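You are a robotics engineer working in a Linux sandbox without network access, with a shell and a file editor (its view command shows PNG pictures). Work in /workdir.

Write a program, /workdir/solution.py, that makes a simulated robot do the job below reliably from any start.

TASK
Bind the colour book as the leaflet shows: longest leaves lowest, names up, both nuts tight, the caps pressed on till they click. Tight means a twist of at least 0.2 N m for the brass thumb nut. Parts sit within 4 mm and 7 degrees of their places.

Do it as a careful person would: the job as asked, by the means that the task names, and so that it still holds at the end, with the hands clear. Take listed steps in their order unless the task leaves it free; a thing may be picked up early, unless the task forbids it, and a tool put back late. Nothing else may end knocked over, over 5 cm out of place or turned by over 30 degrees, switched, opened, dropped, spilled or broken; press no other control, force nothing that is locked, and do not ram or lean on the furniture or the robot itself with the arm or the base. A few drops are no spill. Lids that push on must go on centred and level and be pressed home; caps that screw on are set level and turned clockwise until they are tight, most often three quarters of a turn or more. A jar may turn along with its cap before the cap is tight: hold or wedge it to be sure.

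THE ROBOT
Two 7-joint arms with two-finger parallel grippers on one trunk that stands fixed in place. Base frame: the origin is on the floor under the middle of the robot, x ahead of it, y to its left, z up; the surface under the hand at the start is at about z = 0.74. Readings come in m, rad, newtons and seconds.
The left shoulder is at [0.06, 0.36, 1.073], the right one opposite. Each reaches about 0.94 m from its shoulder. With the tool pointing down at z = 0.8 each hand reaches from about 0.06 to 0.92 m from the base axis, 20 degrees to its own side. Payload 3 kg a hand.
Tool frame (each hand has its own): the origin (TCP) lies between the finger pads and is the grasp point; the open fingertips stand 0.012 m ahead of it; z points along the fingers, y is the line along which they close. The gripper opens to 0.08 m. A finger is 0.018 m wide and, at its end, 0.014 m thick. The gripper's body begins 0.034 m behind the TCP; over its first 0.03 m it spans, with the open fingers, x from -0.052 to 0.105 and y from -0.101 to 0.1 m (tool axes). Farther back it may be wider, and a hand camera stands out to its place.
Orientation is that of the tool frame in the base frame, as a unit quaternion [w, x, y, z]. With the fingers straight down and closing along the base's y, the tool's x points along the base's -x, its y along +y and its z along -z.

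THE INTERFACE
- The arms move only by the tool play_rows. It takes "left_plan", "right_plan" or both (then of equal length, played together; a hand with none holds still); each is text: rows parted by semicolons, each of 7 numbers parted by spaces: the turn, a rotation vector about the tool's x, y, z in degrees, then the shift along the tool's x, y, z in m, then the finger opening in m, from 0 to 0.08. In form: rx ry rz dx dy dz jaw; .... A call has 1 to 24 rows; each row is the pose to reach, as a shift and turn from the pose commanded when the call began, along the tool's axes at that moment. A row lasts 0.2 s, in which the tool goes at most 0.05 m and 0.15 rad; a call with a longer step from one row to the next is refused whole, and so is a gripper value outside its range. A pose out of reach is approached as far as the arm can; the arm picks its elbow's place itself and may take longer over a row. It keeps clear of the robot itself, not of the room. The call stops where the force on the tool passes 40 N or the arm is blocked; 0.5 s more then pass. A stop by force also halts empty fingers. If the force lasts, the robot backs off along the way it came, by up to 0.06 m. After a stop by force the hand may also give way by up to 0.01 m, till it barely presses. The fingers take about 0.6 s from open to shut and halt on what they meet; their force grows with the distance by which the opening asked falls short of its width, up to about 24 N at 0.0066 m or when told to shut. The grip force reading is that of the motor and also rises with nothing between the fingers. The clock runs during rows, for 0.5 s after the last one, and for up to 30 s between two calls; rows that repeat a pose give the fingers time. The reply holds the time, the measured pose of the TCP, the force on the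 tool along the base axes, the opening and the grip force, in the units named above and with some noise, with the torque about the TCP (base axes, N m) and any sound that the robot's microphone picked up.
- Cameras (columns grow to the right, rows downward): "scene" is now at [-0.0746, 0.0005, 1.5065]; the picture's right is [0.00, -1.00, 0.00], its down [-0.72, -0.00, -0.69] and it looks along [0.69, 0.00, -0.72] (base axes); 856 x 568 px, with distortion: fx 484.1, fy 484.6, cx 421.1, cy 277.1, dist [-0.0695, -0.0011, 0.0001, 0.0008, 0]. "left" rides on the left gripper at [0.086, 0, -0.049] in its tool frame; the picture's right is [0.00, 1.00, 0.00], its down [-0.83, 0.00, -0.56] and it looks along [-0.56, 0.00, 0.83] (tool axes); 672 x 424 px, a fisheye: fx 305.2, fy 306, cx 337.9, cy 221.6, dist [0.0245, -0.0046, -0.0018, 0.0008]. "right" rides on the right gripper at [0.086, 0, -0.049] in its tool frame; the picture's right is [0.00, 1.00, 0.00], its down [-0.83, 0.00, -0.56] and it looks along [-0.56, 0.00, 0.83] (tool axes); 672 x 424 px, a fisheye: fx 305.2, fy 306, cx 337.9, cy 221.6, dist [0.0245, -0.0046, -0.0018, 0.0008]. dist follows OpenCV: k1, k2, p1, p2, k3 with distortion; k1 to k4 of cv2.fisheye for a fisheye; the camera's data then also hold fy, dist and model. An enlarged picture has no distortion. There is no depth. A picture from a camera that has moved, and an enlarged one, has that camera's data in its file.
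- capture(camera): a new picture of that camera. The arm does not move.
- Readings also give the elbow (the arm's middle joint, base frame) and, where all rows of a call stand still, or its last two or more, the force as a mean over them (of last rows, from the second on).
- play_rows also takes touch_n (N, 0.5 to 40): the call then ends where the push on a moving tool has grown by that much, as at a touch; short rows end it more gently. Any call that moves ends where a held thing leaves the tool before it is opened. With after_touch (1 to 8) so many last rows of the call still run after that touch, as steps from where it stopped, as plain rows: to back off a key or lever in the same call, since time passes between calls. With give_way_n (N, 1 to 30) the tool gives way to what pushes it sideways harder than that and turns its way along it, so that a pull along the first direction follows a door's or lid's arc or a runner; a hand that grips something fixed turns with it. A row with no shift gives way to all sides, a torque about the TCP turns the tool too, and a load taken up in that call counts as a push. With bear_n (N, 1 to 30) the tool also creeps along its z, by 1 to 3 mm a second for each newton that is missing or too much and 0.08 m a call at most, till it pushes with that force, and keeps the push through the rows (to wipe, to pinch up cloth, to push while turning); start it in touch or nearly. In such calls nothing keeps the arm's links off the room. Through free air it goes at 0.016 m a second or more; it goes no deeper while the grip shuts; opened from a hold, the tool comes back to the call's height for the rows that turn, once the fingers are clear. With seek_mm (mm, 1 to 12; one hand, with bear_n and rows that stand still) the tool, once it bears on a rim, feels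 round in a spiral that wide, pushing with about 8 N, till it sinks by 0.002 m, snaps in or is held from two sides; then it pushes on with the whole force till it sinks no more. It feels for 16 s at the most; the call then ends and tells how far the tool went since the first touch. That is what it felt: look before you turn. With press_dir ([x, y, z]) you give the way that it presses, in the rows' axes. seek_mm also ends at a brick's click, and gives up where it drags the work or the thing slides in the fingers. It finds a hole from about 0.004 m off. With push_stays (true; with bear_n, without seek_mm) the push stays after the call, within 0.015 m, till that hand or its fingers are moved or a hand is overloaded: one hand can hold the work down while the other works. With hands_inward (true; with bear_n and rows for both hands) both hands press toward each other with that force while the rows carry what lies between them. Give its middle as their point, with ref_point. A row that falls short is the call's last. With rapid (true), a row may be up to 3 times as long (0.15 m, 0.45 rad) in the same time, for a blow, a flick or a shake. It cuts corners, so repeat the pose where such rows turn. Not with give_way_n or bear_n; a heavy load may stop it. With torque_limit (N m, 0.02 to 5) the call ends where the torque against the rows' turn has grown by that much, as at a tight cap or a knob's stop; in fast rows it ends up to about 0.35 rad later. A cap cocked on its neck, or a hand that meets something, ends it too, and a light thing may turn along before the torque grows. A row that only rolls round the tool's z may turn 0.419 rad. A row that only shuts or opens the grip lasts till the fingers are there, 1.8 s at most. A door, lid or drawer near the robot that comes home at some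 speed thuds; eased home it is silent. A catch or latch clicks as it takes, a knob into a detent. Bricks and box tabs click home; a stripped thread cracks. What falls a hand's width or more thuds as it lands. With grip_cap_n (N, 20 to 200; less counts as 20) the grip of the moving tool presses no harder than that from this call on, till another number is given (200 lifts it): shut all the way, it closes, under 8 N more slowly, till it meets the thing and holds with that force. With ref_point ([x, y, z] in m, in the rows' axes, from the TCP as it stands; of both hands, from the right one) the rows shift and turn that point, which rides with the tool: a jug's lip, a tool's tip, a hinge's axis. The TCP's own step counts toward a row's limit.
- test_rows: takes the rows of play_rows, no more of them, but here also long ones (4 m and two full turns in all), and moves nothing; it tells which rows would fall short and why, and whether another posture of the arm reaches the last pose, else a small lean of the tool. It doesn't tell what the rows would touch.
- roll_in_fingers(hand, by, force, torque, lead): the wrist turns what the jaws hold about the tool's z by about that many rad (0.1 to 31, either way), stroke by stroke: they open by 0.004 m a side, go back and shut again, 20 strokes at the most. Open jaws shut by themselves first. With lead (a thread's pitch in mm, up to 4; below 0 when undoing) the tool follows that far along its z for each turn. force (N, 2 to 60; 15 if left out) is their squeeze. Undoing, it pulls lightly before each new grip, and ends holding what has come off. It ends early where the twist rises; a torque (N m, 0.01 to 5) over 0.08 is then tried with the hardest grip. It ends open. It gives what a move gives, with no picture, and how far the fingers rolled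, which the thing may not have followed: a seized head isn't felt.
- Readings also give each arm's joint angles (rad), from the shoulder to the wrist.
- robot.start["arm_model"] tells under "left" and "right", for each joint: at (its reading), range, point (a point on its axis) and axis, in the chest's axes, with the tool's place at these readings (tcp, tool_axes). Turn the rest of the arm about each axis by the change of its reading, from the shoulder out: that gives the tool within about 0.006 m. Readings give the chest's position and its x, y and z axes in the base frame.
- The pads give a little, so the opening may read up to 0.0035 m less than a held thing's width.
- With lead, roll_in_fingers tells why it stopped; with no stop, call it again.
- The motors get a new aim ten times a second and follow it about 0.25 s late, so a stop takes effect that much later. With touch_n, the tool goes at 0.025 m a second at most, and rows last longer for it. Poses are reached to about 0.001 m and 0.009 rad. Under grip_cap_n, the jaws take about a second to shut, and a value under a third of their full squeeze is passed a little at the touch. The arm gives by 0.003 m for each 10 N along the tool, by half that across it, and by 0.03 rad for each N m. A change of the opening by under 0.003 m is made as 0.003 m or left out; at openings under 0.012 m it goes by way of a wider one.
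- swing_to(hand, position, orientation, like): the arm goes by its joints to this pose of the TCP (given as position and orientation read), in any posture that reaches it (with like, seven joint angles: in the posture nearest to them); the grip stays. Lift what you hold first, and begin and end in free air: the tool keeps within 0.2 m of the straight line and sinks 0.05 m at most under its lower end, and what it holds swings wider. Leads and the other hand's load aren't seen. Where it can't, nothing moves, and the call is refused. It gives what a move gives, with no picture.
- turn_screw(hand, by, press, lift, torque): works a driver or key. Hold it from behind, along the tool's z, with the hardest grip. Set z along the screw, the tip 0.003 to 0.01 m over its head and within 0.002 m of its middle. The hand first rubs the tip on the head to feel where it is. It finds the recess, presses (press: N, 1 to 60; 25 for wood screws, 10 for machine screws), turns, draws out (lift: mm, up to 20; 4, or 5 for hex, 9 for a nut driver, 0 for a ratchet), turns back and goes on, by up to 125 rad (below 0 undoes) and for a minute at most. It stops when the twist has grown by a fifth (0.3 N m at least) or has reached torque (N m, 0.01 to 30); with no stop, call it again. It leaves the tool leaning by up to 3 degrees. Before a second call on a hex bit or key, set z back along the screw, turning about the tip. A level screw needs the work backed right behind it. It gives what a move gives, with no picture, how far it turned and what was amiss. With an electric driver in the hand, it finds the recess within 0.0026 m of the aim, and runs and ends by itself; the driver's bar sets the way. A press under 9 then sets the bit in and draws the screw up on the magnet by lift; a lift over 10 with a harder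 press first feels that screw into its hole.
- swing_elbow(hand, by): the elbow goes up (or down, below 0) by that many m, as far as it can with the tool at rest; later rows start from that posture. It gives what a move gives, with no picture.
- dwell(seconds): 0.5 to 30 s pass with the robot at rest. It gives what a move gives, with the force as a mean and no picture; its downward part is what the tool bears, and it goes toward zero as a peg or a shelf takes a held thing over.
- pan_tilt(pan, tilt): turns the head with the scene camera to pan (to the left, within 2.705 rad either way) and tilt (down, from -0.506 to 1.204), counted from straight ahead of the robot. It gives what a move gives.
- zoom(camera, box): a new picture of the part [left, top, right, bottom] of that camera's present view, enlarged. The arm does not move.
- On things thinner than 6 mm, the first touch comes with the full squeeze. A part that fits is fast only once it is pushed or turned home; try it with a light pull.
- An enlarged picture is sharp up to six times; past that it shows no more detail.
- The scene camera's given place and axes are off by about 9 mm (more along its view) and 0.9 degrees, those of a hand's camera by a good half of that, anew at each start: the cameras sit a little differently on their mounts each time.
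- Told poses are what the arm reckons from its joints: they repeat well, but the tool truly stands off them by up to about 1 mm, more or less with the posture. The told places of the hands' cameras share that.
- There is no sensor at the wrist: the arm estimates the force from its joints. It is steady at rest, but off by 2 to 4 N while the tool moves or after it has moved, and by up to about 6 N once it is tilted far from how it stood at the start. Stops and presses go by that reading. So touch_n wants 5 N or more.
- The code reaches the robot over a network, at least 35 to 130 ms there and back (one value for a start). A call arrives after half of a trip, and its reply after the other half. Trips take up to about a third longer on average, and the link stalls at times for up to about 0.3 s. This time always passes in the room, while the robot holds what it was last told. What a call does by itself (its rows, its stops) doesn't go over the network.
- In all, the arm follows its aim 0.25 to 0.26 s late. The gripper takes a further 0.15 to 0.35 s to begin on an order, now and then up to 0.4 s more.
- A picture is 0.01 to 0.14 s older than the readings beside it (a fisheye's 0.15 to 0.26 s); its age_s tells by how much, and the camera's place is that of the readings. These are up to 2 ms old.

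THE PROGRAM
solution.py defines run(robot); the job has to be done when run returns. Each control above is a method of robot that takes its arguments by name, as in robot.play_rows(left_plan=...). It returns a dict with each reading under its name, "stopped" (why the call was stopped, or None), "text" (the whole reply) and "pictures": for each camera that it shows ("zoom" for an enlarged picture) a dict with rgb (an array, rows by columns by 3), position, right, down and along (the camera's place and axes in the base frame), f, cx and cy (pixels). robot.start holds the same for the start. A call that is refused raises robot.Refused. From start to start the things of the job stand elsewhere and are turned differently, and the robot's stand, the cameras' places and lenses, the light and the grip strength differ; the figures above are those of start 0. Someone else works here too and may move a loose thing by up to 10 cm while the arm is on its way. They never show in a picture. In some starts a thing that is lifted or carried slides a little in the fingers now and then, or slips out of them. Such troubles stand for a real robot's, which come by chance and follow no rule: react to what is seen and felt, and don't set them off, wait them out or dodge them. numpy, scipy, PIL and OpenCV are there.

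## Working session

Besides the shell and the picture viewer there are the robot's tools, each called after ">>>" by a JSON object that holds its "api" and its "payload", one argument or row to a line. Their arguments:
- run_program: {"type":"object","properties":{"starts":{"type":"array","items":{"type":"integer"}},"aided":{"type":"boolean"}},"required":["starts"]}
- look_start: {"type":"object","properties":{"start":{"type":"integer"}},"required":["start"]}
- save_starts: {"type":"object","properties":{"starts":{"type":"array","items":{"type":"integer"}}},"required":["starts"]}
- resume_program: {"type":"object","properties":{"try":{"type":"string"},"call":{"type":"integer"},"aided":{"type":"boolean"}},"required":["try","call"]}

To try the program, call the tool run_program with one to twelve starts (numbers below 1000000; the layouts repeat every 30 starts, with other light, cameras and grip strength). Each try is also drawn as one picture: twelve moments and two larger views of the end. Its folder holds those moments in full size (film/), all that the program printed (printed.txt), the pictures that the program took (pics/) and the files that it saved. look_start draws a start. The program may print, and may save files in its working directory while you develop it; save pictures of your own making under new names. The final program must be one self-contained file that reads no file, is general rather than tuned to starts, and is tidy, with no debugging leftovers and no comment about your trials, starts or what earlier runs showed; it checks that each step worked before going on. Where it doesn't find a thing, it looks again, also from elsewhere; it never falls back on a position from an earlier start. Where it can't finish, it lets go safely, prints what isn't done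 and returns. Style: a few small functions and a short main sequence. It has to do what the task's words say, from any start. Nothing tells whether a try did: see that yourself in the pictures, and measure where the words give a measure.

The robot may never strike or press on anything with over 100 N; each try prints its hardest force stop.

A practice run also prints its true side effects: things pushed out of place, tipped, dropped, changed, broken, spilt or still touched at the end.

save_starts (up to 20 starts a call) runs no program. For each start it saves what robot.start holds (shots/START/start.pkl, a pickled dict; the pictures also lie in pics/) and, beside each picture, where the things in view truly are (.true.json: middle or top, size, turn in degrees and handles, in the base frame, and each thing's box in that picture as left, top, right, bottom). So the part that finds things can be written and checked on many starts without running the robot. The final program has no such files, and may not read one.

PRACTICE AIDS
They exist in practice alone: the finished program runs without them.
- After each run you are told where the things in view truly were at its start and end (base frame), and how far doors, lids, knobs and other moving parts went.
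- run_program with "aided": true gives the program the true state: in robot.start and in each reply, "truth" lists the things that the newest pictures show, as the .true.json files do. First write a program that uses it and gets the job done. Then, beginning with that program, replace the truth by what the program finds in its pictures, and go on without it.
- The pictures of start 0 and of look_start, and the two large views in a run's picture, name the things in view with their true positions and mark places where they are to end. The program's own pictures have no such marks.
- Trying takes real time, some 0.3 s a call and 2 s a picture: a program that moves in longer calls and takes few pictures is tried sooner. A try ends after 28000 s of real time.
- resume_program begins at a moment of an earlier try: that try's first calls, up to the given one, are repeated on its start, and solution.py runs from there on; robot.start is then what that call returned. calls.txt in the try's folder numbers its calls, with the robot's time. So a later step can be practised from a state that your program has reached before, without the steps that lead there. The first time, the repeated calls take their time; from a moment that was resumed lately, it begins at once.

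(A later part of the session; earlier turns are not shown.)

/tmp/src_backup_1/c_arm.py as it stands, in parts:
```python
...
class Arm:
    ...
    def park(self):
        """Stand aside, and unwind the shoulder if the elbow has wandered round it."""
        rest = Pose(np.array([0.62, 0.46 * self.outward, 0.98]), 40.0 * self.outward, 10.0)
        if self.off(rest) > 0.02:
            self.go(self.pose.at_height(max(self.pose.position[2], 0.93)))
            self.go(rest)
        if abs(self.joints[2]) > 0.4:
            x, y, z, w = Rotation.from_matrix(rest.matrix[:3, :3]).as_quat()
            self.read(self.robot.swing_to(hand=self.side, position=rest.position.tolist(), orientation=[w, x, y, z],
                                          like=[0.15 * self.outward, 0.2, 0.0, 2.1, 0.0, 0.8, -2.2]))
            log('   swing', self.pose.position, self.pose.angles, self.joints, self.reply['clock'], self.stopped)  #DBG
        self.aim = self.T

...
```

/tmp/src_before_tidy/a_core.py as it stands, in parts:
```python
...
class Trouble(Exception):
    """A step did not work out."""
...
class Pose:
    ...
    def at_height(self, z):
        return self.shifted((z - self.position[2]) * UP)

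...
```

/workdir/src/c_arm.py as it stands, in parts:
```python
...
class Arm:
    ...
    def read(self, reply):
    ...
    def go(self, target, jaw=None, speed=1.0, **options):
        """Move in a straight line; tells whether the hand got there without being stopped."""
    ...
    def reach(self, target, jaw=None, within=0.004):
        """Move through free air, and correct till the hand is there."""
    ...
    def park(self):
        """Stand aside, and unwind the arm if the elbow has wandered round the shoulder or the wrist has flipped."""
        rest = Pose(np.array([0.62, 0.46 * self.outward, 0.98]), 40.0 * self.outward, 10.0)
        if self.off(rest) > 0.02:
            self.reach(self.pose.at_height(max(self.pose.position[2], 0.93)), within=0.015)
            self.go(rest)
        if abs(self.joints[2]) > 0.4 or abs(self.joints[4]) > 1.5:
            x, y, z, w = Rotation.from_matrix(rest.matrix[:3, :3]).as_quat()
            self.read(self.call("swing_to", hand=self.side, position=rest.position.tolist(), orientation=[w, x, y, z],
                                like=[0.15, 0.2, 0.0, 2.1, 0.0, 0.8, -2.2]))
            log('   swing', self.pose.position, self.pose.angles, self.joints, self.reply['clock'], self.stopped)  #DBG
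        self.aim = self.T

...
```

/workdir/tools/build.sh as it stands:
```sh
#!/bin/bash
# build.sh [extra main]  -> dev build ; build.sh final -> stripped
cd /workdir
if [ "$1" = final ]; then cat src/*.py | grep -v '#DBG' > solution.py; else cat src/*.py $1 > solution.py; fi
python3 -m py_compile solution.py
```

```bash
cd /workdir; sed -n 188,222p runs/070_start68/log.txt | cut -c1-300
```

```text
    l 6 err [-0.1 -0.1  0.5] -0.2 -0.0 at [ 0.7348 -0.0664  0.8242] 0 25 0.2 f [ 0.2  0.2 -1.3] w 0.045 32.8 j [ 0.6  1.  -0.1  1.3 -0.4  0.5 -2.2] 213.3 {'touch_n': 15}  
  shot 37
   in hand [ 0.0213  0.1838 -0.1484  0.0913 -0.1773 -0.4426] [1.   1.   1.   0.91 1.  ]
    l 8 err [-0.  -0.1  0.4] -0.2 -0.0 at [ 0.7349 -0.0664  0.7826] 0 25 0.2 f [ 0.6  0.7 -1.5] w 0.045 32.8 j [ 0.6  1.1 -0.1  1.3 -0.4  0.5 -2.2] 216.2 {'touch_n': 15}  
    l 2 err [ 0.1 -0.   0.5] -0.2 -0.0 at [ 0.735  -0.0663  0.7827] 0 25 0.2 f [ 0.6  0.7 -1.3] w 0.0521 0.0 j [ 0.6  1.1 -0.1  1.3 -0.4  0.5 -2.2] 217.8   
    l 5 err [ 0.6 -0.1  0.4] -0.2 -0.0 at [ 0.7355 -0.0664  0.8414] 0 25 0.2 f [ 0.6 -0.2 -1. ] w 0.0521 0.0 j [ 0.6  0.9 -0.1  1.4 -0.4  0.5 -2.2] 219.4   
  shot 38
   seated [-0.0499 -0.3734 -0.1198  0.1018 -0.5301 -1.1767] [0.95 1.   1.   0.75 0.84]
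PLATE a leaf of 126 mm [0.    0.036 0.015] None
grip right [-0.05   0.    -0.008] 25 0.0 0
    l 6 err [-0.5 -0.1  0.3] 0.0 0.0 at [ 0.735  -0.0665  0.9303] 0 25 0.2 f [-0.9 -0.1 -0.4] w 0.0521 0.0 j [ 0.6  0.8 -0.   1.4 -0.4  0.6 -2.3] 221.3   
    l 16 err [-0.3  0.5  0.2] -0.1 0.0 at [0.6197 0.4605 0.9802] 40 10 0.0 f [ 0.   0.5 -0.6] w 0.0521 0.0 j [ 0.1  0.1 -0.2  2.2 -0.1  0.7 -2.5] 225.1   
    r 10 err [ 0.7  0.  -0.1] -0.4 -0.2 at [ 0.7978 -0.3072  0.8409] 0 25 0.3 f [-0.7 -2.3 -0.4] w 0.0599 0.0 j [ 0.1  0.7 -0.   1.7 -0.1  0.2 -3. ] 227.8   
    r 5 err [ 0.   0.  -0.4] 0.1 -0.2 at [ 0.7971 -0.3072  0.7943] 0 25 0.3 f [ 0.  -1.3 -0.6] w 0.0599 0.0 j [ 0.1  0.8 -0.   1.7 -0.1  0.2 -3. ] 229.4   
  shot 39
pick 0.126 [ 0.8444 -0.3079  0.7621] 0.0010025114105336273
    r 4 err [ 0.3 -0.3 -0.6] 0.2 -0.2 at [ 0.7974 -0.3082  0.7831] 0 25 -0.3 f [ 0.  -0.1  1.4] w 0.0599 0.1 j [ 0.1  0.9 -0.   1.7 -0.1  0.1 -3. ] 230.9   
    r 4 err [-1.5  0.2  1.6] -0.5 0.0 at [ 0.7956 -0.3077  0.7713] 0 25 -0.1 f [-1.  -0.5 -1.4] w 0.0599 0.1 j [ 0.1  0.9 -0.1  1.7 -0.   0.1 -3. ] 232.4 {'touch_n': 10} stopped in row 4 (right hand): the force on the tool passed its limit  
    r 2 err [-0.1  0.  -0.3] 0.0 0.0 at [ 0.7955 -0.3077  0.771 ] 0 25 -0.1 f [-1.2 -0.3 -1.4] w 0.045 32.7 j [ 0.1  0.9 -0.1  1.7 -0.   0.1 -3. ] 234.2   
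skim 0.066 0.5897
    r 4 err [ 0.7 -0.4 -0.4] 0.0 -0.0 at [ 0.7963 -0.3081  0.7958] 0 25 -0.1 f [-0.3 -1.2 -1.6] w 0.045 33.3 j [ 0.1  0.8 -0.1  1.7 -0.   0.2 -3. ] 235.6   
    r 8 err [ 0.3 -0.6  0.2] -0.0 -0.1 at [ 0.6073 -0.3084  0.7964] 0 25 -0.1 f [-0.1 -1.1 -0.9] w 0.045 32.6 j [ 0.3  0.5 -0.2  2.4 -0.1 -0.2 -2.9] 237.8   
    r 11 err [-0.4  0.1 -0.3] -0.0 -0.1 at [0.6065 0.0055 0.7959] 0 25 -0.1 f [-0.9 -1.5 -0.8] w 0.045 33.0 j [ 1.2  0.8 -0.5  2.   0.3  0.1 -2.6] 240.6   
    r 6 err [-0.5  0.2 -1.1] -0.0 -0.1 at [0.7044 0.0057 0.8376] 0 25 -0.1 f [-1.7 -0.5 -2.1] w 0.045 33.2 j [ 1.   0.9 -0.5  1.7  0.3  0.3 -2.7] 242.3   
    r 4 err [ 0.5  0.  -0.2] -0.0 -0.1 at [0.7054 0.0055 0.8385] 0 25 -0.1 f [-1.2 -1.  -2. ] w 0.045 33.0 j [ 1.   0.9 -0.5  1.7  0.2  0.3 -2.7] 243.7   
  shot 40
   in hand [-0.064   0.6452 -0.1163 -0.2326  0.7031  0.5064] [1.   0.96 1.   1.   1.  ]
contrast 0.83
fit_board [ 0.7815 -0.0296  0.7616] 0.03 96 0.99
    r 4 err [ 0.1  0.1 -0.6] 0.1 -0.0 at [0.7328 0.0056 0.8342] 0 26 -0.1 f [-1.7  0.  -1.3] w 0.045 33.3 j [ 0.9  0.9 -0.5  1.6  0.2  0.4 -2.7] 245.4   
    r 6 err [ 0.1 -0.   0.2] 0.1 -0.0 at [0.7328 0.0055 0.826 ] 0 26 -0.1 f [-1.  -0.1 -0.6] w 0.045 33.2 j [ 0.9  0.9 -0.5  1.6  0.2  0.4 -2.7] 247.2 {'touch_n': 15}  
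  shot 41
   in hand [-0.1731  0.9033  0.0104  0.2864 -0.4972 -0.7215] [1.   1.   0.96 1.   1.  ]
    r 8 err [-0.2  0.2 -0.3] 0.1 -0.0 at [0.7325 0.0057 0.789 ] 0 26 -0.1 f [ 0.2  0.1 -0.9] w 0.045 33.3 j [ 0.9  1.  -0.4  1.5  0.2  0.3 -2.6] 249.8 {'touch_n': 15}  
    r 2 err [-0.2  0.1 -0.2] 0.1 -0.0 at [0.7325 0.0056 0.7891] 0 26 -0.1 f [ 0.2  0.  -0.7] w 0.0521 0.0 j [ 0.9  1.  -0.4  1.5  0.2  0.3 -2.6] 251.2   
```

```bash
cd /workdir; cat src/e_stack.py
```

```text
# ---------------------------------------------------------------- stacking the leaves and the bar

PAD_DEPTH = 0.003
CLEAR = THREAD_TIP + 0.008


def rest_points(plates):
    """Points along the two rests on which each leaf lay."""
    return np.vstack([carry(leaf.rest, [x, y, -LEAF_THICK]) for leaf in plates if not leaf.is_bar
                      for x in (LEAF_HEAD - FIRST_REST - 0.0035, LEAF_HEAD - leaf.length + 0.012)
                      for y in np.linspace(-0.015, 0.015, 5)])


@dataclass
class Grip:
    """Where the pads' lowest corner takes a plate (in its frame), and the hand's yaw from the plate's, and lean.

    The tip is how far the plate's far edge is raised at its seat, which lets the arm reach farther."""
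    point: np.ndarray
    turn: float
    lean: float
    tip: float = 0.0

    def on(self, T, arm):
        attitude = arm.pose_of(T @ Pose(np.zeros(3), self.turn, self.lean).matrix)
        yaw = wrap(attitude.yaw, arm.bearing(T[:3, 3]) + 140 * arm.outward)
        return pose_putting(pad_corner(self.lean), carry(T, self.point), yaw, attitude.lean, attitude.roll)

    def at(self, seat):
        return seat @ frame([-BAR_THICK / 2 * np.radians(self.tip), 0, 0], pitch=-self.tip)


def grips_for(plate, arm):
    """Ways to hold a plate by its long sides, the handiest first, none so far back that its posts are out of sight."""
    depth = -plate.thick - PAD_DEPTH
    if plate.is_bar:
        return [Grip(np.array([0, 0, depth]), -90 * arm.outward, lean, tip)
                for tip in (0, 2, 4) for lean in (25, 33, 42)]
    handy = min(plate.length / 2 - LEAF_HEAD, 0.045) + 0.005
    return [Grip(np.array([-back, 0, depth]), 0.0, lean) for lean in (25, 33, 40)
            for back in np.arange(handy, min(plate.length - LEAF_HEAD - 0.003, 0.029 + 0.002 * lean), 0.006)]


def choose_grip(bench, plate, seat):
    """The first arm and grip that are in reach and clear of the posts, both where the plate lies and at its seat."""
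    def room(way):
        arm, grip = way
        poses = [grip.on(T, arm) for T in (plate.T, arm.board @ grip.at(seat))]
        gaps = [clearance(pose, plate.gape, post_lines(arm.board)) - 0.009 for pose in poses]
        return min(0, *gaps, *(LONGEST_STRETCH - arm.stretch(pose) for pose in poses))

    way = max(((arm, grip) for arm in bench.nearest(plate.middle) for grip in grips_for(plate, arm)), key=room)  #DBG
    log('grip', way[0].side, way[1].point, way[1].lean, way[1].tip, round(room(way), 4))  #DBG
    return max(((arm, grip) for arm in bench.nearest(plate.middle) for grip in grips_for(plate, arm)), key=room)


def head_of(plate):
    """Points that frame a plate's holes."""
    corners = plate.corners * [1, 1.2, 1] + np.outer([1, 1, 0, 0], [0.006, 0, 0])
    corners[:, 0] = np.maximum(corners[:, 0], -0.035)
    return carry(plate.T, corners)


def take_plate(arm, plate, grip):
    """Come down on a plate from just above and shut the fingers; gives its frame in the tool's."""
    pose = grip.on(plate.T, arm)
    arm.reach(pose.shifted(0.014 * UP), within=0.002)
    arm.go(pose, touch_n=10)
    if arm.off(pose) > 0.007 or not arm.grip(0.8 * plate.width, plate.width + 0.0025):
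        raise Trouble(f"{plate.name} is not to be gripped")
    held = np.linalg.inv(arm.T) @ plate.T
    held[1, 3] -= carry(held, grip.point)[1]
    return held


def hover(arm, plate, grip):
    arm.take_turn()
    arm.travel(grip.on(plate.T, arm).shifted(0.025 * UP), jaw=plate.gape, height=CLEAR + 0.016)


def pick_plate(arm, plate, grip):
    """Look at a plate once more and take it."""
    hover(arm, plate, grip)
    seen = fit_plate(arm.look(head_of(plate)), plate, LYING, (0.004, 0.002, 0.001), doubt=0.15)
    if seen is None:
        raise Trouble(f"{plate.name} is no longer where it was")
    log('pick', plate.length, seen.T[:3, 3], heading(seen.T[:, 0]))  #DBG
    return take_plate(arm, seen, grip)


def release(arm):
    arm.fingers(arm.width + 0.007)
    arm.reach(arm.asked.at_height(CLEAR + 0.016))


def pose_for(arm, held, place):
    """The pose that brings a held plate's frame onto another."""
    return arm.pose_of(place @ np.linalg.inv(held))


def seen_in_hand(arm, view, plate, held):
    guess = Plate(plate.length, arm.T @ held)
    seen = fit_plate(view, guess, HELD, (0.005, 0.003, 0.0015, 0.001), doubt=0.15)
    log('   in hand', seen and step_between(guess.T, seen.T) * [57, 57, 57, 1e3, 1e3, 1e3], guess.shares)  #DBG
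    return seen and np.linalg.inv(arm.T) @ seen.T


def short_of(board, plate, seat, back=0.028):
    """A plate's frame just before and over the tips of its posts."""
    return board @ frame([-back, 0, CLEAR + plate.thick - BOARD - seat[2, 3]]) @ seat


def carry_low(arm, plate, held, seat):
    """Carry a plate low along its row, across the front of the tray and up its stack; so it lies open if it slips.

    A hand that leans far cannot come as near to the robot, and crosses higher up the stacks."""
    lane = np.array([-0.175, 0, 0.022 + plate.thick]) + max(arm.asked.lean - 28, 0) * np.array([0.004, 0, 0.0008])
    row = carry(np.linalg.inv(arm.board), (arm.T @ held)[:3, 3])[1]
    places = [arm.board @ frame(lane - plate.corners.mean(0) + [0, y, 0]) for y in (row, seat[1, 3])]
    poses = [pose_for(arm, held, place) for place in (*places, short_of(arm.board, plate, seat))]
    arm.skim([arm.asked.at_height(poses[0].position[2]), *poses], post_lines(arm.board), 0.007)


def line_up(arm, plate, held, seat):
    """Hold a plate just short of its posts and measure both in one picture; gives its frame in the tool's."""
    posts = POSTS[np.abs(POSTS[:, 1] - seat[1, 3]) < (0.05 if plate.is_bar else 0.02)]
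    for back in (0.028, 0.036, 0.044):
        short = short_of(arm.board, plate, seat, back)
        arm.travel(pose_for(arm, held, short), height=pose_for(arm, held, short).position[2])
        view = arm.look(np.vstack([head_of(Plate(plate.length, short)), carry(arm.board, posts + [0.01, 0, 0])]))
        seen, board = seen_in_hand(arm, view, plate, held), fit_board(view, arm.board, posts)
        if seen is not None and board is not None:
            arm.note_board(board)
            return seen
    raise Trouble(f"{plate.name} and its posts are not to be made out")


def thread_on(arm, plate, held, seat):
    """Bring a held plate's holes over their posts, slide it down them and let it go just over its seat."""
    for _ in range(3):
        held = line_up(arm, plate, held, seat)
        down = pose_for(arm, held, arm.board @ seat)
        tips = down.shifted((PLAIN_TIP - BOARD - seat[2, 3] + plate.thick) * UP)
        arm.reach(tips.shifted(0.006 * UP), within=0.0015)
        arm.go(tips.shifted(-0.003 * UP), speed=0.1, touch_n=15)
        now = seen_in_hand(arm, arm.look(head_of(Plate(plate.length, arm.T @ held))), plate, held)
        if not arm.stopped and now is not None and np.linalg.norm(step_between(held, now)[3:]) < 0.002:
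            arm.go(down.shifted((PAD_DEPTH + 0.002) * UP), speed=0.2, touch_n=15)
            return release(arm)
        held = held if now is None else now
        arm.reach(tips.shifted(0.012 * UP))
    raise Trouble(f"{plate.name} does not go over its posts")


def is_seated(arm, plate, seat):
    """Whether the hand's camera sees a plate lie flat on its seat, and not just the leaf below it."""
    guess = Plate(plate.length, arm.board @ seat)
    seen = fit_plate(arm.look(head_of(guess)), guess, HELD, doubt=0.15)
    log('   seated', seen and step_between(guess.T, seen.T) * [57, 57, 57, 1e3, 1e3, 1e3], guess.shares)  #DBG
    return seen is not None and -(0.007 if plate.is_bar else 0.003) < step_between(guess.T, seen.T)[5] < 0.003


def stray_grips(plate):
    """Grips all along a plate, with the hand either way round."""
    ends = np.linspace(0.004, plate.length - 0.012, 10) - plate.length / 2
    for (turn, lean), along in itertools.product(((0, 0), (0, 12), (0, 25), (0, 40), (180, 0), (180, -22)), ends):
        point = plate.corners.mean(0) + along * plate.lengthwise - (plate.thick + PAD_DEPTH) * UP
        awkwardness = 0.007 * abs(along) + 0.00003 * abs(lean) + 0.001 * bool(turn)
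        yield awkwardness, Grip(point, turn + heading(plate.lengthwise), lean)


def bring_home(bench, plate):
    """Take a stray plate wherever the fingers have most room beside it, and lay it on its rest again."""
    ground = patch(frame([*plate.middle[:2], MAT - 0.0015]), [-0.16, -0.14], [0.16, 0.14], 0.004)
    obstacles = np.vstack([ground, post_lines(bench.board), patch(bench.board, *BOARD_OUTLINE),
                           rest_points(bench.plates), *(other.top for other in bench.others(plate))])
    ways = []
    for arm, stray in itertools.product(bench.arms, (plate.levelled(0.0), plate.levelled(0.14))):
        for cost, grip in stray_grips(plate):
            poses = [grip.on(T, arm) for T in (stray.T, plate.rest)]
            if all(arm.stretch(pose) < LONGEST_STRETCH and arm.can_turn_to(pose) for pose in poses):
                short = [intrusion(pose, plate.width - 0.002, plate.gape, obstacles) for pose in poses]
                grip.point += min(short[0] + 0.002, PAD_DEPTH + 0.0012) * UP
                cost += 0.003 * sum(np.linalg.norm(poses[0].position - place) < 0.02 for place in bench.fumbled)
                ways.append((cost + max(short), arm, stray, grip))
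    if not ways:
        raise Trouble(f"{plate.name} lies out of reach")
    _, arm, stray, grip = min(ways, key=lambda way: way[0])
    log('home', arm.side, round(_, 4), grip.point, grip.turn, grip.lean, round(grip.on(stray.T, arm).roll))  #DBG
    bench.fumbled.append(grip.on(stray.T, arm).position)
    hover(arm, stray, grip)
    down = pose_for(arm, take_plate(arm, stray, grip), plate.rest)
    arm.travel(down.shifted(0.014 * UP), height=CLEAR + 0.03)
    arm.go(down.shifted(0.0015 * UP), speed=0.2, touch_n=10)
    release(arm)


def turn_over(bench, leaf):
    """Take a leaf by its far end, hang its head behind its first rest and lever it over that, turning in the pads."""
    arm, grip = bench.nearest(leaf.middle)[0], Grip(np.array([LEAF_HEAD - leaf.length + 0.007, 0, -0.011]), 0.0, 33)
    hover(arm, leaf, grip)
    pivot, poses = carry(take_plate(arm, leaf, grip), grip.point + [0.004, 0, 0.0085]), []
    for slope in np.linspace(109, 7, 18):
        sin, cos = np.sin(np.radians(slope)), np.cos(np.radians(slope))
        lever = leaf.length - 0.011 - min(0.006 / sin, FIRST_REST)
        place = [LEAF_HEAD - FIRST_REST - lever * cos + 0.0025 * sin, 0, lever * sin + 0.0025 * cos - LEAF_THICK]
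        poses.append(pose_putting(pivot, carry(leaf.rest, place), heading(leaf.rest[:, 0]) + 180 * arm.outward,
                                  -19 - 19 * slope / 109))
    start = poses[0].shifted(0.007 * leaf.rest[:3, 0])
    arm.travel(start.shifted(0.012 * UP), within=0.002, height=CLEAR + leaf.length + 0.01)
    arm.go(start, speed=0.2, touch_n=10)
    arm.play([(pose, 0.0) for pose in poses])
    release(arm)


def recover(bench, plate, seat):
    """Find a plate that went astray and get it back on its rest, name up, unless it turns out to be on its seat."""
    arm, near = bench.nearest((bench.board @ seat)[:3, 3])[0], bench.mishap
    with suppress(Trouble):
        locate_board(arm)
    if is_seated(arm, plate, seat):
        plate.seat = seat
        return
    for _ in range(4):
        seen = seek_plate(bench, plate, near)
        plate.T, near = seen.T, carry(plate.rest, plate.corners.mean(0))
        if plate.lies_at(bench.board @ seat, 0.005) and seen.name_up:
            plate.seat = seat
            return
        if not plate.lies_at(plate.rest, 0.006):
            bring_home(bench, plate)
        elif not seen.name_up:
            turn_over(bench, plate)
        else:
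            return
    raise Trouble(f"{plate.name} does not get back on its rest")


def lay_plate(bench, plate, seat):
    """Take a plate to its seat, which is given in the board's frame."""
    log('PLATE', plate.name, seat[:3, 3], bench.mishap)  #DBG
    if bench.mishap is not None:
        recover(bench, plate, seat)
    if plate.seat is None:
        arm, grip = choose_grip(bench, plate, seat)
        held = pick_plate(arm, plate, grip)
        carry_low(arm, plate, held, grip.at(seat))
        thread_on(arm, plate, held, grip.at(seat))
        if not is_seated(arm, plate, seat):
            raise Trouble(f"{plate.name} is not seen on its seat")
        plate.seat = seat
```

```bash
cd /workdir; python3 - <<'E'
p='src/c_arm.py'
s=open(p).read()
old="""            self.reach(self.pose.at_height(max(self.pose.position[2], 0.93)), within=0.015)
            self.go(rest)
"""
new="""            self.go(self.pose.at_height(max(self.pose.position[2], 0.93)))
            if self.pose.position[2] < 0.85:
                raise Trouble(f"the {self.side} hand does not get up")
            self.go(rest)
"""
assert old in s
open(p,'w').write(s.replace(old,new))
E
grep -a -n -E "SHORT|TROUBLE" runs/070_start49/log.txt | cut -c1-260 | head -20; n=$(grep -a -n SHORT runs/070_start49/log.txt | head -1 | cut -d: -f1); sed -n "$((n-8)),$((n+16))p" runs/070_start49/log.txt | cut -c1-230
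```

```text
636:TROUBLE a nut is no longer where it was
638:   SHORT ['left hand out of reach, approached as far as the arm can: row 3 (row 3: the arm would meet the other arm; short by 0.038 m and 0.0 rad)']
640:   SHORT ['left hand out of reach, approached as far as the arm can: row 1 (row 1: the arm would meet the other arm; short by 0.015 m and 0.0 rad)']
642:   SHORT ['left hand out of reach, approached as far as the arm can: row 1 (row 1: the arm would meet the other arm; short by 0.015 m and 0.0 rad)']
   swing [ 0.62   -0.4601  0.9802] [-40.0521   9.8429  -0.199 ] [-0.082, 0.113, -0.08, 2.222, -0.131, 0.665, -2.506] 762.3 None
hold left nut [ 0.5658 -0.2239  0.7596] 3.7 1 [45. 33.  0.] -0.1050174640465238 [-0.004 -0.     0.008]
    l 19 err [-1.3  0.2  0.4] 0.0 -0.3 at [ 0.5638 -0.2244  0.8704] 45 33 0.2 f [ 2.6 -1.1  1.4] w 0.0392 0.2 j [ 1.5  1.4 -1.1  0.9  0.5  1.3 -1.5] 769.0   
    l 5 err [-0.6  0.1  0.4] 0.2 0.1 at [ 0.5645 -0.2245  0.7989] 45 33 -0.3 f [ 2.8 -0.2  1.4] w 0.0392 0.0 j [ 1.4  1.5 -1.   0.8  0.5  1.2 -1.5] 770.6   
  shot 108
fit_part nut [ 0.5678 -0.2252  0.7596] tilt 25 to -56 score 0.22
TROUBLE a nut is no longer where it was
    l 2 err [-0.5 -0.   0.3] -0.0 0.1 at [ 0.5644 -0.2246  0.7989] 45 33 -0.2 f [ 2.7 -0.3  1.4] w 0.0462 0.1 j [ 1.4  1.5 -1.   0.8  0.5  1.2 -1.5] 772.5   
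   SHORT ['left hand out of reach, approached as far as the arm can: row 3 (row 3: the arm would meet the other arm; short by 0.038 m and 0.0 rad)']
    l 6 err [ -0.9  -0.8 -59. ] -0.0 -0.0 at [ 0.5635 -0.2254  0.871 ] 45 33 -0.3 f [ 3.8 -1.6  1. ] w 0.0462 0.0 j [ 1.5  1.4 -1.1  0.9  0.5  1.3 -1.5] 773.9  out of reach 
   SHORT ['left hand out of reach, approached as far as the arm can: row 1 (row 1: the arm would meet the other arm; short by 0.015 m and 0.0 rad)']
    l 5 err [  0.4   0.2 -59.5] 0.0 0.0 at [ 0.5639 -0.2252  0.8705] 45 33 -0.2 f [ 3.6 -1.4  2. ] w 0.0462 0.1 j [ 1.5  1.4 -1.1  0.9  0.5  1.3 -1.5] 774.7  out of reach 
   SHORT ['left hand out of reach, approached as far as the arm can: row 1 (row 1: the arm would meet the other arm; short by 0.015 m and 0.0 rad)']
    l 5 err [  0.    0.  -59.5] 0.0 0.0 at [ 0.5639 -0.2252  0.8705] 45 33 -0.2 f [ 3.7 -1.5  2.1] w 0.0462 0.1 j [ 1.5  1.4 -1.1  0.9  0.5  1.3 -1.5] 775.6  out of reach 
MOUNT nut [0.     0.048  0.0565] [ 0.5645 -0.2245  0.7605]
    l 10 err [ 1.2 -0.4 -0.5] -0.2 0.2 at [0.7395 0.0263 0.8695] 0 28 -0.2 f [ 1.1 -2.2  0. ] w 0.0462 0.0 j [ 1.1  0.9 -0.7  1.6  0.6  0.4 -3. ] 778.2   
    l 4 err [ 0.4 -0.  -0.3] -0.2 0.1 at [0.7387 0.0267 0.8383] 0 28 -0.2 f [ 2.7 -2.7  0.5] w 0.0462 0.0 j [ 1.1  1.  -0.7  1.6  0.7  0.3 -3. ] 779.6   
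  shot 109
contrast 0.88
fit_board [0.7817 0.0197 0.7614] -0.22 96 0.95
    l 5 err [ 0.5 -0.2  0. ] 0.1 0.1 at [0.7831 0.0675 0.8519] 0 22 0.1 f [ 1.4 -1.1 -0.3] w 0.0352 0.1 j [ 0.9  1.  -0.6  1.5  0.6  0.5 -3. ] 781.8   
  shot 110
fit_part nut [0.7823 0.071  0.8068] tilt 0 to 0 score 0.27
   on post None
    l 5 err [ 0.2 -0.1 -0.4] -0.1 -0.6 at [0.7833 0.0674 0.9296] 0 22 0.2 f [ 1.  -2.4 -0.6] w 0.0352 0.1 j [ 1.   0.9 -0.7  1.5  0.6  0.7 -3. ] 784.0   
```

```bash
cd /workdir; cat src/a_core.py src/d_survey.py
```

```text
"""Bind the colour book: stack the leaves on their posts, lay the bar, tighten the nuts, cap the posts.

Lengths are in metres and angles in degrees. A frame is a 4 x 4 matrix in the robot's base frame.
A hand's attitude is a yaw (where its camera side points) and a lean (camera side up when positive).
"""
import itertools
from collections import Counter
from contextlib import suppress
from dataclasses import dataclass

import cv2
import numpy as np
from scipy import ndimage
from scipy.optimize import least_squares
from scipy.spatial.transform import Rotation
import pickle, time  #DBG
LOG = open('log.txt', 'a')  #DBG
SHOTS = [0]  #DBG
np.set_printoptions(precision=4, suppress=True, linewidth=200)  #DBG
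def log(*a): print(*a, file=LOG); LOG.flush()  #DBG

# Heights of the work place.
TABLE = 0.740
MAT = TABLE + 0.0085
LEAF_REST = MAT + 0.013
BOARD = MAT + 0.012
PLAIN_TIP = BOARD + 0.0545
THREAD_TIP = BOARD + 0.0565

# How far behind the posts the leaflet stands, and how far a leaf's head reaches beyond its first rest.
LEAFLET, FIRST_REST = 0.15, 0.0285

# Sizes of the parts.
LENGTHS = (0.156, 0.141, 0.126, 0.111, 0.096, 0.081, 0.066)
LEAF_WIDTH, LEAF_THICK, LEAF_HEAD = 0.0454, 0.005, 0.014
BAR_LENGTH, BAR_WIDTH, BAR_THICK, BAR_BEVEL = 0.132, 0.024, 0.007, 0.0005
PITCH, HOLE_RADIUS, POST_RADIUS = 0.024, 0.0038, 0.003
BOARD_OUTLINE = ([-0.152, -0.075], [0.026, 0.075])
BAR_SEAT = BOARD + len(LENGTHS) * LEAF_THICK + BAR_THICK

UP = np.array([0.0, 0.0, 1.0])
FINGERS_DOWN = np.diag([1.0, -1.0, -1.0, 1.0])


class Trouble(Exception):
    """A step did not work out."""


# ---------------------------------------------------------------- geometry

def frame(position, yaw=0.0, pitch=0.0, roll=0.0):
    T = np.eye(4)
    T[:3, :3] = Rotation.from_euler("ZXY", [yaw, roll, pitch], degrees=True).as_matrix()
    T[:3, 3] = position
    return T


def nudged(T, step):
    """The frame turned about its origin by step[:3] (rad) and shifted by step[3:], in its own axes."""
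    D = np.eye(4)
    D[:3, :3] = Rotation.from_rotvec(step[:3]).as_matrix()
    D[:3, 3] = step[3:6]
    return T @ D


def step_between(A, B):
    """The turn and shift, in A's axes, that make B of A."""
    D = np.linalg.inv(A) @ B
    return np.r_[Rotation.from_matrix(D[:3, :3]).as_rotvec(), D[:3, 3]]


def carry(T, points):
    return np.asarray(points, float) @ T[:3, :3].T + T[:3, 3]


def heading(vector):
    return float(np.degrees(np.arctan2(vector[1], vector[0])))


def direction(yaw):
    return frame([0, 0, 0], yaw)[:3, 0]


def tilt_of(axis):
    return float(np.degrees(np.arccos(np.clip(axis[2], -1, 1))))


def wrap(angle, centre=0.0):
    return (angle - centre + 180) % 360 - 180 + centre


def unit(vectors):
    return vectors / (np.linalg.norm(vectors, axis=-1, keepdims=True) + 1e-9)


def spokes(count):
    a = np.linspace(0, 2 * np.pi, count, endpoint=False)
    return np.stack([np.cos(a), np.sin(a), np.zeros(count)], 1)


@dataclass
class Pose:
    """Where a hand is to be; roll is the slope of the line along which its fingers close."""
    position: np.ndarray
    yaw: float
    lean: float
    roll: float = 0.0

    @property
    def angles(self):
        return np.array([self.yaw, self.lean, self.roll])

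    @property
    def matrix(self):
        return frame(self.position, self.yaw, -self.lean, self.roll) @ FINGERS_DOWN

    def shifted(self, step):
        return Pose(self.position + step, *self.angles)

    def at_height(self, z):
        return self.shifted((z - self.position[2]) * UP)

    def towards(self, other, share):
        return Pose(self.position + share * (other.position - self.position),
                    *self.angles + share * (other.angles - self.angles))


def pose_putting(point, place, *angles):
    """The pose that brings a point of the tool frame to a place."""
    return Pose(place - carry(Pose(np.zeros(3), *angles).matrix, point), *angles)


# ---------------------------------------------------------------- pictures

def camera_frame(picture):
    T = np.eye(4)
    T[:3, :3] = Rotation.from_matrix(np.array([picture[k] for k in ("right", "down", "along")]).T).as_matrix()
    T[:3, 3] = picture["position"]
    return T


class View:
    """A picture and the camera that took it; `fix` corrects the camera's seat on its mount."""

    def __init__(self, picture, fix=np.zeros(6), tool=None, opening=0.0):
        self.picture, self.tool, self.opening = picture, tool, opening
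        self.told = camera_frame(picture)
        self.T = nudged(self.told, fix)
        self.light = None

    def project(self, points, camera=None):
        T, lens = self.T if camera is None else camera, self.picture
        X = (np.asarray(points) - T[:3, 3]) @ T[:3, :3]
        xy = X[..., :2] / np.maximum(X[..., 2:], 1e-4)
        if lens.get("model") == "fisheye":
            r = np.linalg.norm(xy, axis=-1, keepdims=True) + 1e-9
            angle = np.arctan(r)
            xy = xy / r * angle * np.polyval([*lens["dist"][::-1], 1], angle ** 2)
        return xy * [lens["f"], lens.get("fy", lens["f"])] + [lens["cx"], lens["cy"]]

    def sees(self, points, margin=3):
        uv, size = self.project(points), np.array(self.picture["rgb"].shape[1::-1])
        return np.all((uv > margin) & (uv < size - 1 - margin), axis=-1) & ~self.behind_fingers(points)

    def behind_fingers(self, points):
        """Whether the lines of sight to these points pass through the fingers or the hand."""
        if self.tool is None:
            return np.zeros(np.shape(points)[:-1], bool)
        eye, points = (carry(np.linalg.inv(self.tool), p) for p in (self.T[:3, 3], points))
        hidden = False
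        for x in (-0.010, 0.0, 0.010):
            share = (x - eye[0]) / (points[..., 0] - eye[0] - 1e-9)
            hit = eye + share[..., None] * (points - eye)
            side = np.abs(hit[..., 1]) - self.opening / 2
            finger = (side > -0.0015) & (side < 0.016 + np.maximum(-hit[..., 2], 0)) & (hit[..., 2] < 0.0135)
            hidden = hidden | ((share > 0) & (share < 1.1) & (finger | (hit[..., 2] < -0.03)))
        return hidden

    def colours(self, points):
        """Logarithmic colours at a sheet of points, so that differences are ratios of light."""
        if self.light is None:
            self.light = np.log(self.picture["rgb"].astype(np.float32) + 12)
        uv = np.clip(self.project(points), -9, 9999).astype(np.float32)
        return cv2.remap(self.light, uv[..., 0], uv[..., 1], cv2.INTER_LINEAR, borderMode=cv2.BORDER_REPLICATE)

    def from_above(self, z, reach, step):
        """The level plane at height z round the camera: its points and their colours."""
        ticks = np.arange(-reach, reach, step)
        x, y = np.meshgrid(self.T[0, 3] + ticks, self.T[1, 3] + ticks, indexing="ij")
        points = np.stack([x, y, np.full_like(x, z)], -1)
        return points, self.colours(points)

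    def pixel_size(self, point):
        return np.linalg.norm(point - self.T[:3, 3]) / self.picture["f"]


# ---------------------------------------------------------------- getting to know the place

def hole_pixels(view, hole):
    """Where the middle of a hole lies in a picture, or None."""
    sight = hole - view.T[:3, 3]
    if tilt_of(-sight / np.linalg.norm(sight)) > 48 or not view.sees(hole + 0.008 * spokes(6)).all():
        return None
    T, good = fit_edges(view, ring(np.zeros(3), HOLE_RADIUS), frame(hole), [1e-6] * 3 + [0.003] * 3, (0.002, 0.001))
    middle = view.project(T[:3, 3])
    return middle if good.mean() > 0.75 else None


def camera_fix(views, pairs):
    """The camera's true seat on its mount, from pairs of holes seen in several views; also the pixels' misfit."""
    ends = np.array([[0, -PITCH / 2, 0], [0, PITCH / 2, 0]])
    holes = np.vstack([carry(T, ends) for T in pairs])
    sightings = []
    for view in views:
        for seen, (k, pair) in itertools.product(hole_pairs(view), enumerate(pairs)):
            agreement = seen[:3, 1] @ pair[:3, 1]
            if np.linalg.norm(seen[:3, 3] - pair[:3, 3]) < 0.04 and abs(agreement) > 0.99:
                middles = [hole_pixels(view, hole) for hole in carry(seen, ends * np.sign(agreement))]
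                if all(middle is not None for middle in middles):
                    sightings += [(view, 2 * k + end, middle) for end, middle in enumerate(middles)]
    if len(sightings) < 30:
        return None, np.inf
    groups = [(view, [k for v, k, _ in sightings if v is view], np.array([p for v, _, p in sightings if v is view]))
              for view in views]

    def misses(x):
        places = holes + np.c_[x[7:].reshape(-1, 2), np.full(len(holes), x[6])]
        return np.concatenate([(view.project(places[ks], nudged(view.told, x[:6])) - pixels).ravel()
                               for view, ks, pixels in groups if ks])

    x = least_squares(lambda x: np.r_[misses(x), x[6] / 0.0003, x[7:] / 0.05], np.zeros(7 + 2 * len(holes)),
                      loss="soft_l1", f_scale=0.7, x_scale=0.001).x
    log('calib', len(sightings), np.degrees(x[:3]), x[3:7] * 1e3, np.median(np.abs(misses(x))))  #DBG
    return x[:6], np.median(np.abs(misses(x)))


def leaf_heads(view):
    """Hole pairs that have a leaf's head round them."""
    return [T for T in hole_pairs(view) if any(
        fit_plate(view, Plate(LENGTHS[-1], T @ frame([0, 0, 0], turn)), LOOSE) for turn in (0, 180))]


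def calibrate(arm):
    """Look at the leaves' holes from several sides to learn how the hand's camera really sits."""
    for x, y in ((0.74, 0.22), (0.70, 0.12), (0.78, 0.32), (0.62, 0.25)):
        arm.travel(arm.looking_at([x, y * arm.outward, LEAF_REST], 0.25))
        pairs = leaf_heads(arm.look())
        pairs = sorted(pairs, key=lambda T: abs(T[1, 3] - y * arm.outward))[:8]
        if len(pairs) < 3:
            continue
        middle = np.mean([T[:3, 3] for T in pairs], axis=0) * [1, 1, 0] + [-0.02, 0, LEAF_REST]
        middle[0] = min(middle[0], 0.76)
        views = []
        for dx, dy, yaw, lean in ((0, 0.06, 0, 25), (0.04, -0.06, 0, 28), (-0.06, 0, 0, 20), (0, 0, 0, 2),
                                  (0, 0, 60, 10), (-0.02, 0, 120, 10), (-0.02, 0, 80, 32)):
            arm.travel(arm.looking_at(middle + [dx, dy * arm.outward, 0], 0.185, yaw * arm.outward, lean))
            views.append(arm.look())
        fix, misfit = camera_fix(views, pairs)
        if misfit < 0.35:
            arm.fix = fix
            return
    raise Trouble(f"the {arm.side} camera finds no leaves to calibrate on")


def spot_board(arm):
    """Look for the posts from one place after another; gives the board's frame by the clearest sight of them."""
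    best = (0.3, None)
    for x, y in ((0.76, 0.0), (0.76, 0.12), (0.76, -0.12), (0.68, 0.05), (0.68, -0.05)):
        arm.travel(arm.looking_at([x, y, PLAIN_TIP], 0.2, 0, 30))
        best = max(best, find_board(arm.look()), key=lambda found: found[0])
        if best[0] > 0.5:
            break
    if best[1] is None:
        raise Trouble("the board's posts are not to be seen")
    return best[1]


def locate_board(arm, posts=POSTS):
    """Measure the tips of some posts from close by with this arm's own camera."""
    arm.take_turn()
    for attempt, (distance, lean) in enumerate(((0.105, 28), (0.12, 36), (0.11, 22), (0.105, 28))):
        guess = spot_board(arm) if arm.board is None or attempt > 1 else arm.board
        tips = carry(guess, POSTS)
        arm.travel(arm.looking_at(tips.mean(0), distance, heading(guess[:, 0]), lean), jaw=max(arm.jaw, 0.03))
        board = fit_board(arm.look(tips * 1.25 - tips.mean(0) * 0.25), guess, posts, 0.024 if attempt else 0.008)
        if board is not None:
            arm.note_board(board)
            return
    raise Trouble("the board's posts are not to be made out")


def survey(arm, places):
    """The plates that lie about as seen from over these places; where sightings differ, the closest and best counts."""
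    found = []
    for x, y in places:
        arm.travel(arm.looking_at([x, y, LEAF_REST], 0.25), jaw=0.08)
        view = arm.look()
        found += [(np.linalg.norm(plate.middle - view.T[:3, 3]), plate) for plate in find_plates(view)]
    found.sort(key=lambda item: item[0] - 2 * item[1].fit)
    plates = distinct([plate for distance, plate in found if distance < 0.35])
    log('survey', arm.side, *['\n   %d %s %.1f %.2f' % (p.length * 1e3 + .5, p.T[:3, 3], heading(p.T[:, 0]), p.redness) for p in plates])  #DBG
    return plates


def distinct(plates):
    kept = []
    for plate in plates:
        if all(np.linalg.norm(plate.middle - other.middle) > 0.02 for other in kept):
            kept.append(plate)
    return kept


def mistaken(view, seen, other):
    """Whether what looks like a plate is another one; on a stack, only its name tells it from the leaf below."""
    gaps = view.project([seen.T[:3, 3], seen.middle]) - view.project([other.T[:3, 3], other.middle])
    if np.linalg.norm(gaps, axis=1).min() > 8:
        return False
    return other.seat is None or other.length == seen.length or not shows_name(view, seen)


def sight_plate(bench, plate, spot, distance, guess):
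    """Look down on a spot; gives the best match for a plate there that is none of the others, or None."""
    arm = bench.nearest(spot)[0]
    arm.take_turn()
    arm.travel(arm.within_reach(arm.looking_at(spot, distance, lean=22.0)), jaw=0.08)
    view, others = arm.look(), bench.others(plate)
    guesses = [pair @ frame([0, 0, 0], turn) @ frame([0, 1.5 * PITCH * plate.is_bar, 0])
               for pair in hole_pairs(view, LEAF_REST + 0.01, 0.005) + hole_pairs(view, PLAIN_TIP) for turn in (0, 180)]
    guesses += [guess] + [other.T @ frame([0, 0, plate.thick]) for other in others if other.seat is not None][-2:]
    found = [fit_askew(view, Plate(plate.length, T)) for T in guesses if np.linalg.norm(T[:3, 3] - spot) < 0.18]
    log('sight', spot, *[(seen.fit.round(2), seen.T[:3, 3], Rotation.from_matrix(seen.T[:3, :3]).as_euler("ZYX", degrees=True).round(1)) for seen in found if seen])  #DBG
    found = [seen for seen in found
             if seen and seen.fit > 0.88 and not any(mistaken(view, seen, other) for other in others)]
    seen = max(found, key=lambda seen: (seen.lies_at(guess, 0.012), seen.fit), default=None)
    if seen and seen.is_bar:
        seen.T = seen.T @ frame([0, 0, 0], 180 * (seen.T[0, 0] < 0))
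    elif seen:
        seen.redness, seen.name_up = redness_of(view, seen), shows_name(view, seen)
    return seen


def seek_plate(bench, plate, near):
    """Look for a plate near a place and then all over the tray, where it may lie on anything; two views must agree."""
    spots = [carry(bench.board, [x, y, 0]) for x in (-0.15, -0.03) for y in np.linspace(-0.36, 0.36, 7)]
    for spot in [near] + sorted(spots, key=lambda spot: np.linalg.norm(spot - near)):
        first = sight_plate(bench, plate, spot, 0.23, plate.T)
        second = first and sight_plate(bench, plate, first.middle, 0.175, first.T)
        if second and second.lies_at(first.T, 0.012):
            log('sought', plate.name, second.T[:3, 3], Rotation.from_matrix(second.T[:3, :3]).as_euler("ZYX", degrees=True).round(1), second.name_up, getattr(second, 'print', 0))  #DBG
            return second
    raise Trouble(f"{plate.name} is not to be found")


def take_stock(bench):
    """Get to know the cameras and the board, and find the leaves and the bar."""
    bench.plates, lengths = [], Counter([*LENGTHS, *LENGTHS, BAR_LENGTH])
    for back, sides in ((0.10, (0.15, 0.29)), (0.17, (0.05, 0.22, 0.38))):
        for arm in bench.arms:
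            arm.take_turn()
            if not arm.fix.any():
                calibrate(arm)
            if arm.board is None:
                locate_board(arm)
            x, y = arm.board[:2, 3]
            bench.plates = distinct(survey(arm, [(x - back, y + arm.outward * side) for side in sides]) + bench.plates)
        found = Counter(plate.length for plate in bench.plates)
        if found == lengths:
            break
    bench.plates = [plate for plate in bench.plates if found[plate.length] <= lengths[plate.length]]
    for length in (lengths - Counter(plate.length for plate in bench.plates)).elements():
        bench.plates.append(seek_plate(bench, Plate(length, bench.board), bench.board[:3, 3]))
    for plate in bench.plates:
        plate.rest = plate.T
```

```bash
cd /workdir; tools/build.sh final; wc -l solution.py; awk 'length>120' solution.py | wc -l; grep -n -E "DBG|pickle|log\(|open\(|truth" solution.py | head; python3 -m pyflakes solution.py 2>&1 | head; cp solution.py dev/final_071.py
```

```text
1838 solution.py
0
177:            self.light = np.log(self.picture["rgb"].astype(np.float32) + 12)
1198:    glare = np.maximum(colours[..., 0] - np.log(212), 0)
python3.13: No module named pyflakes
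```

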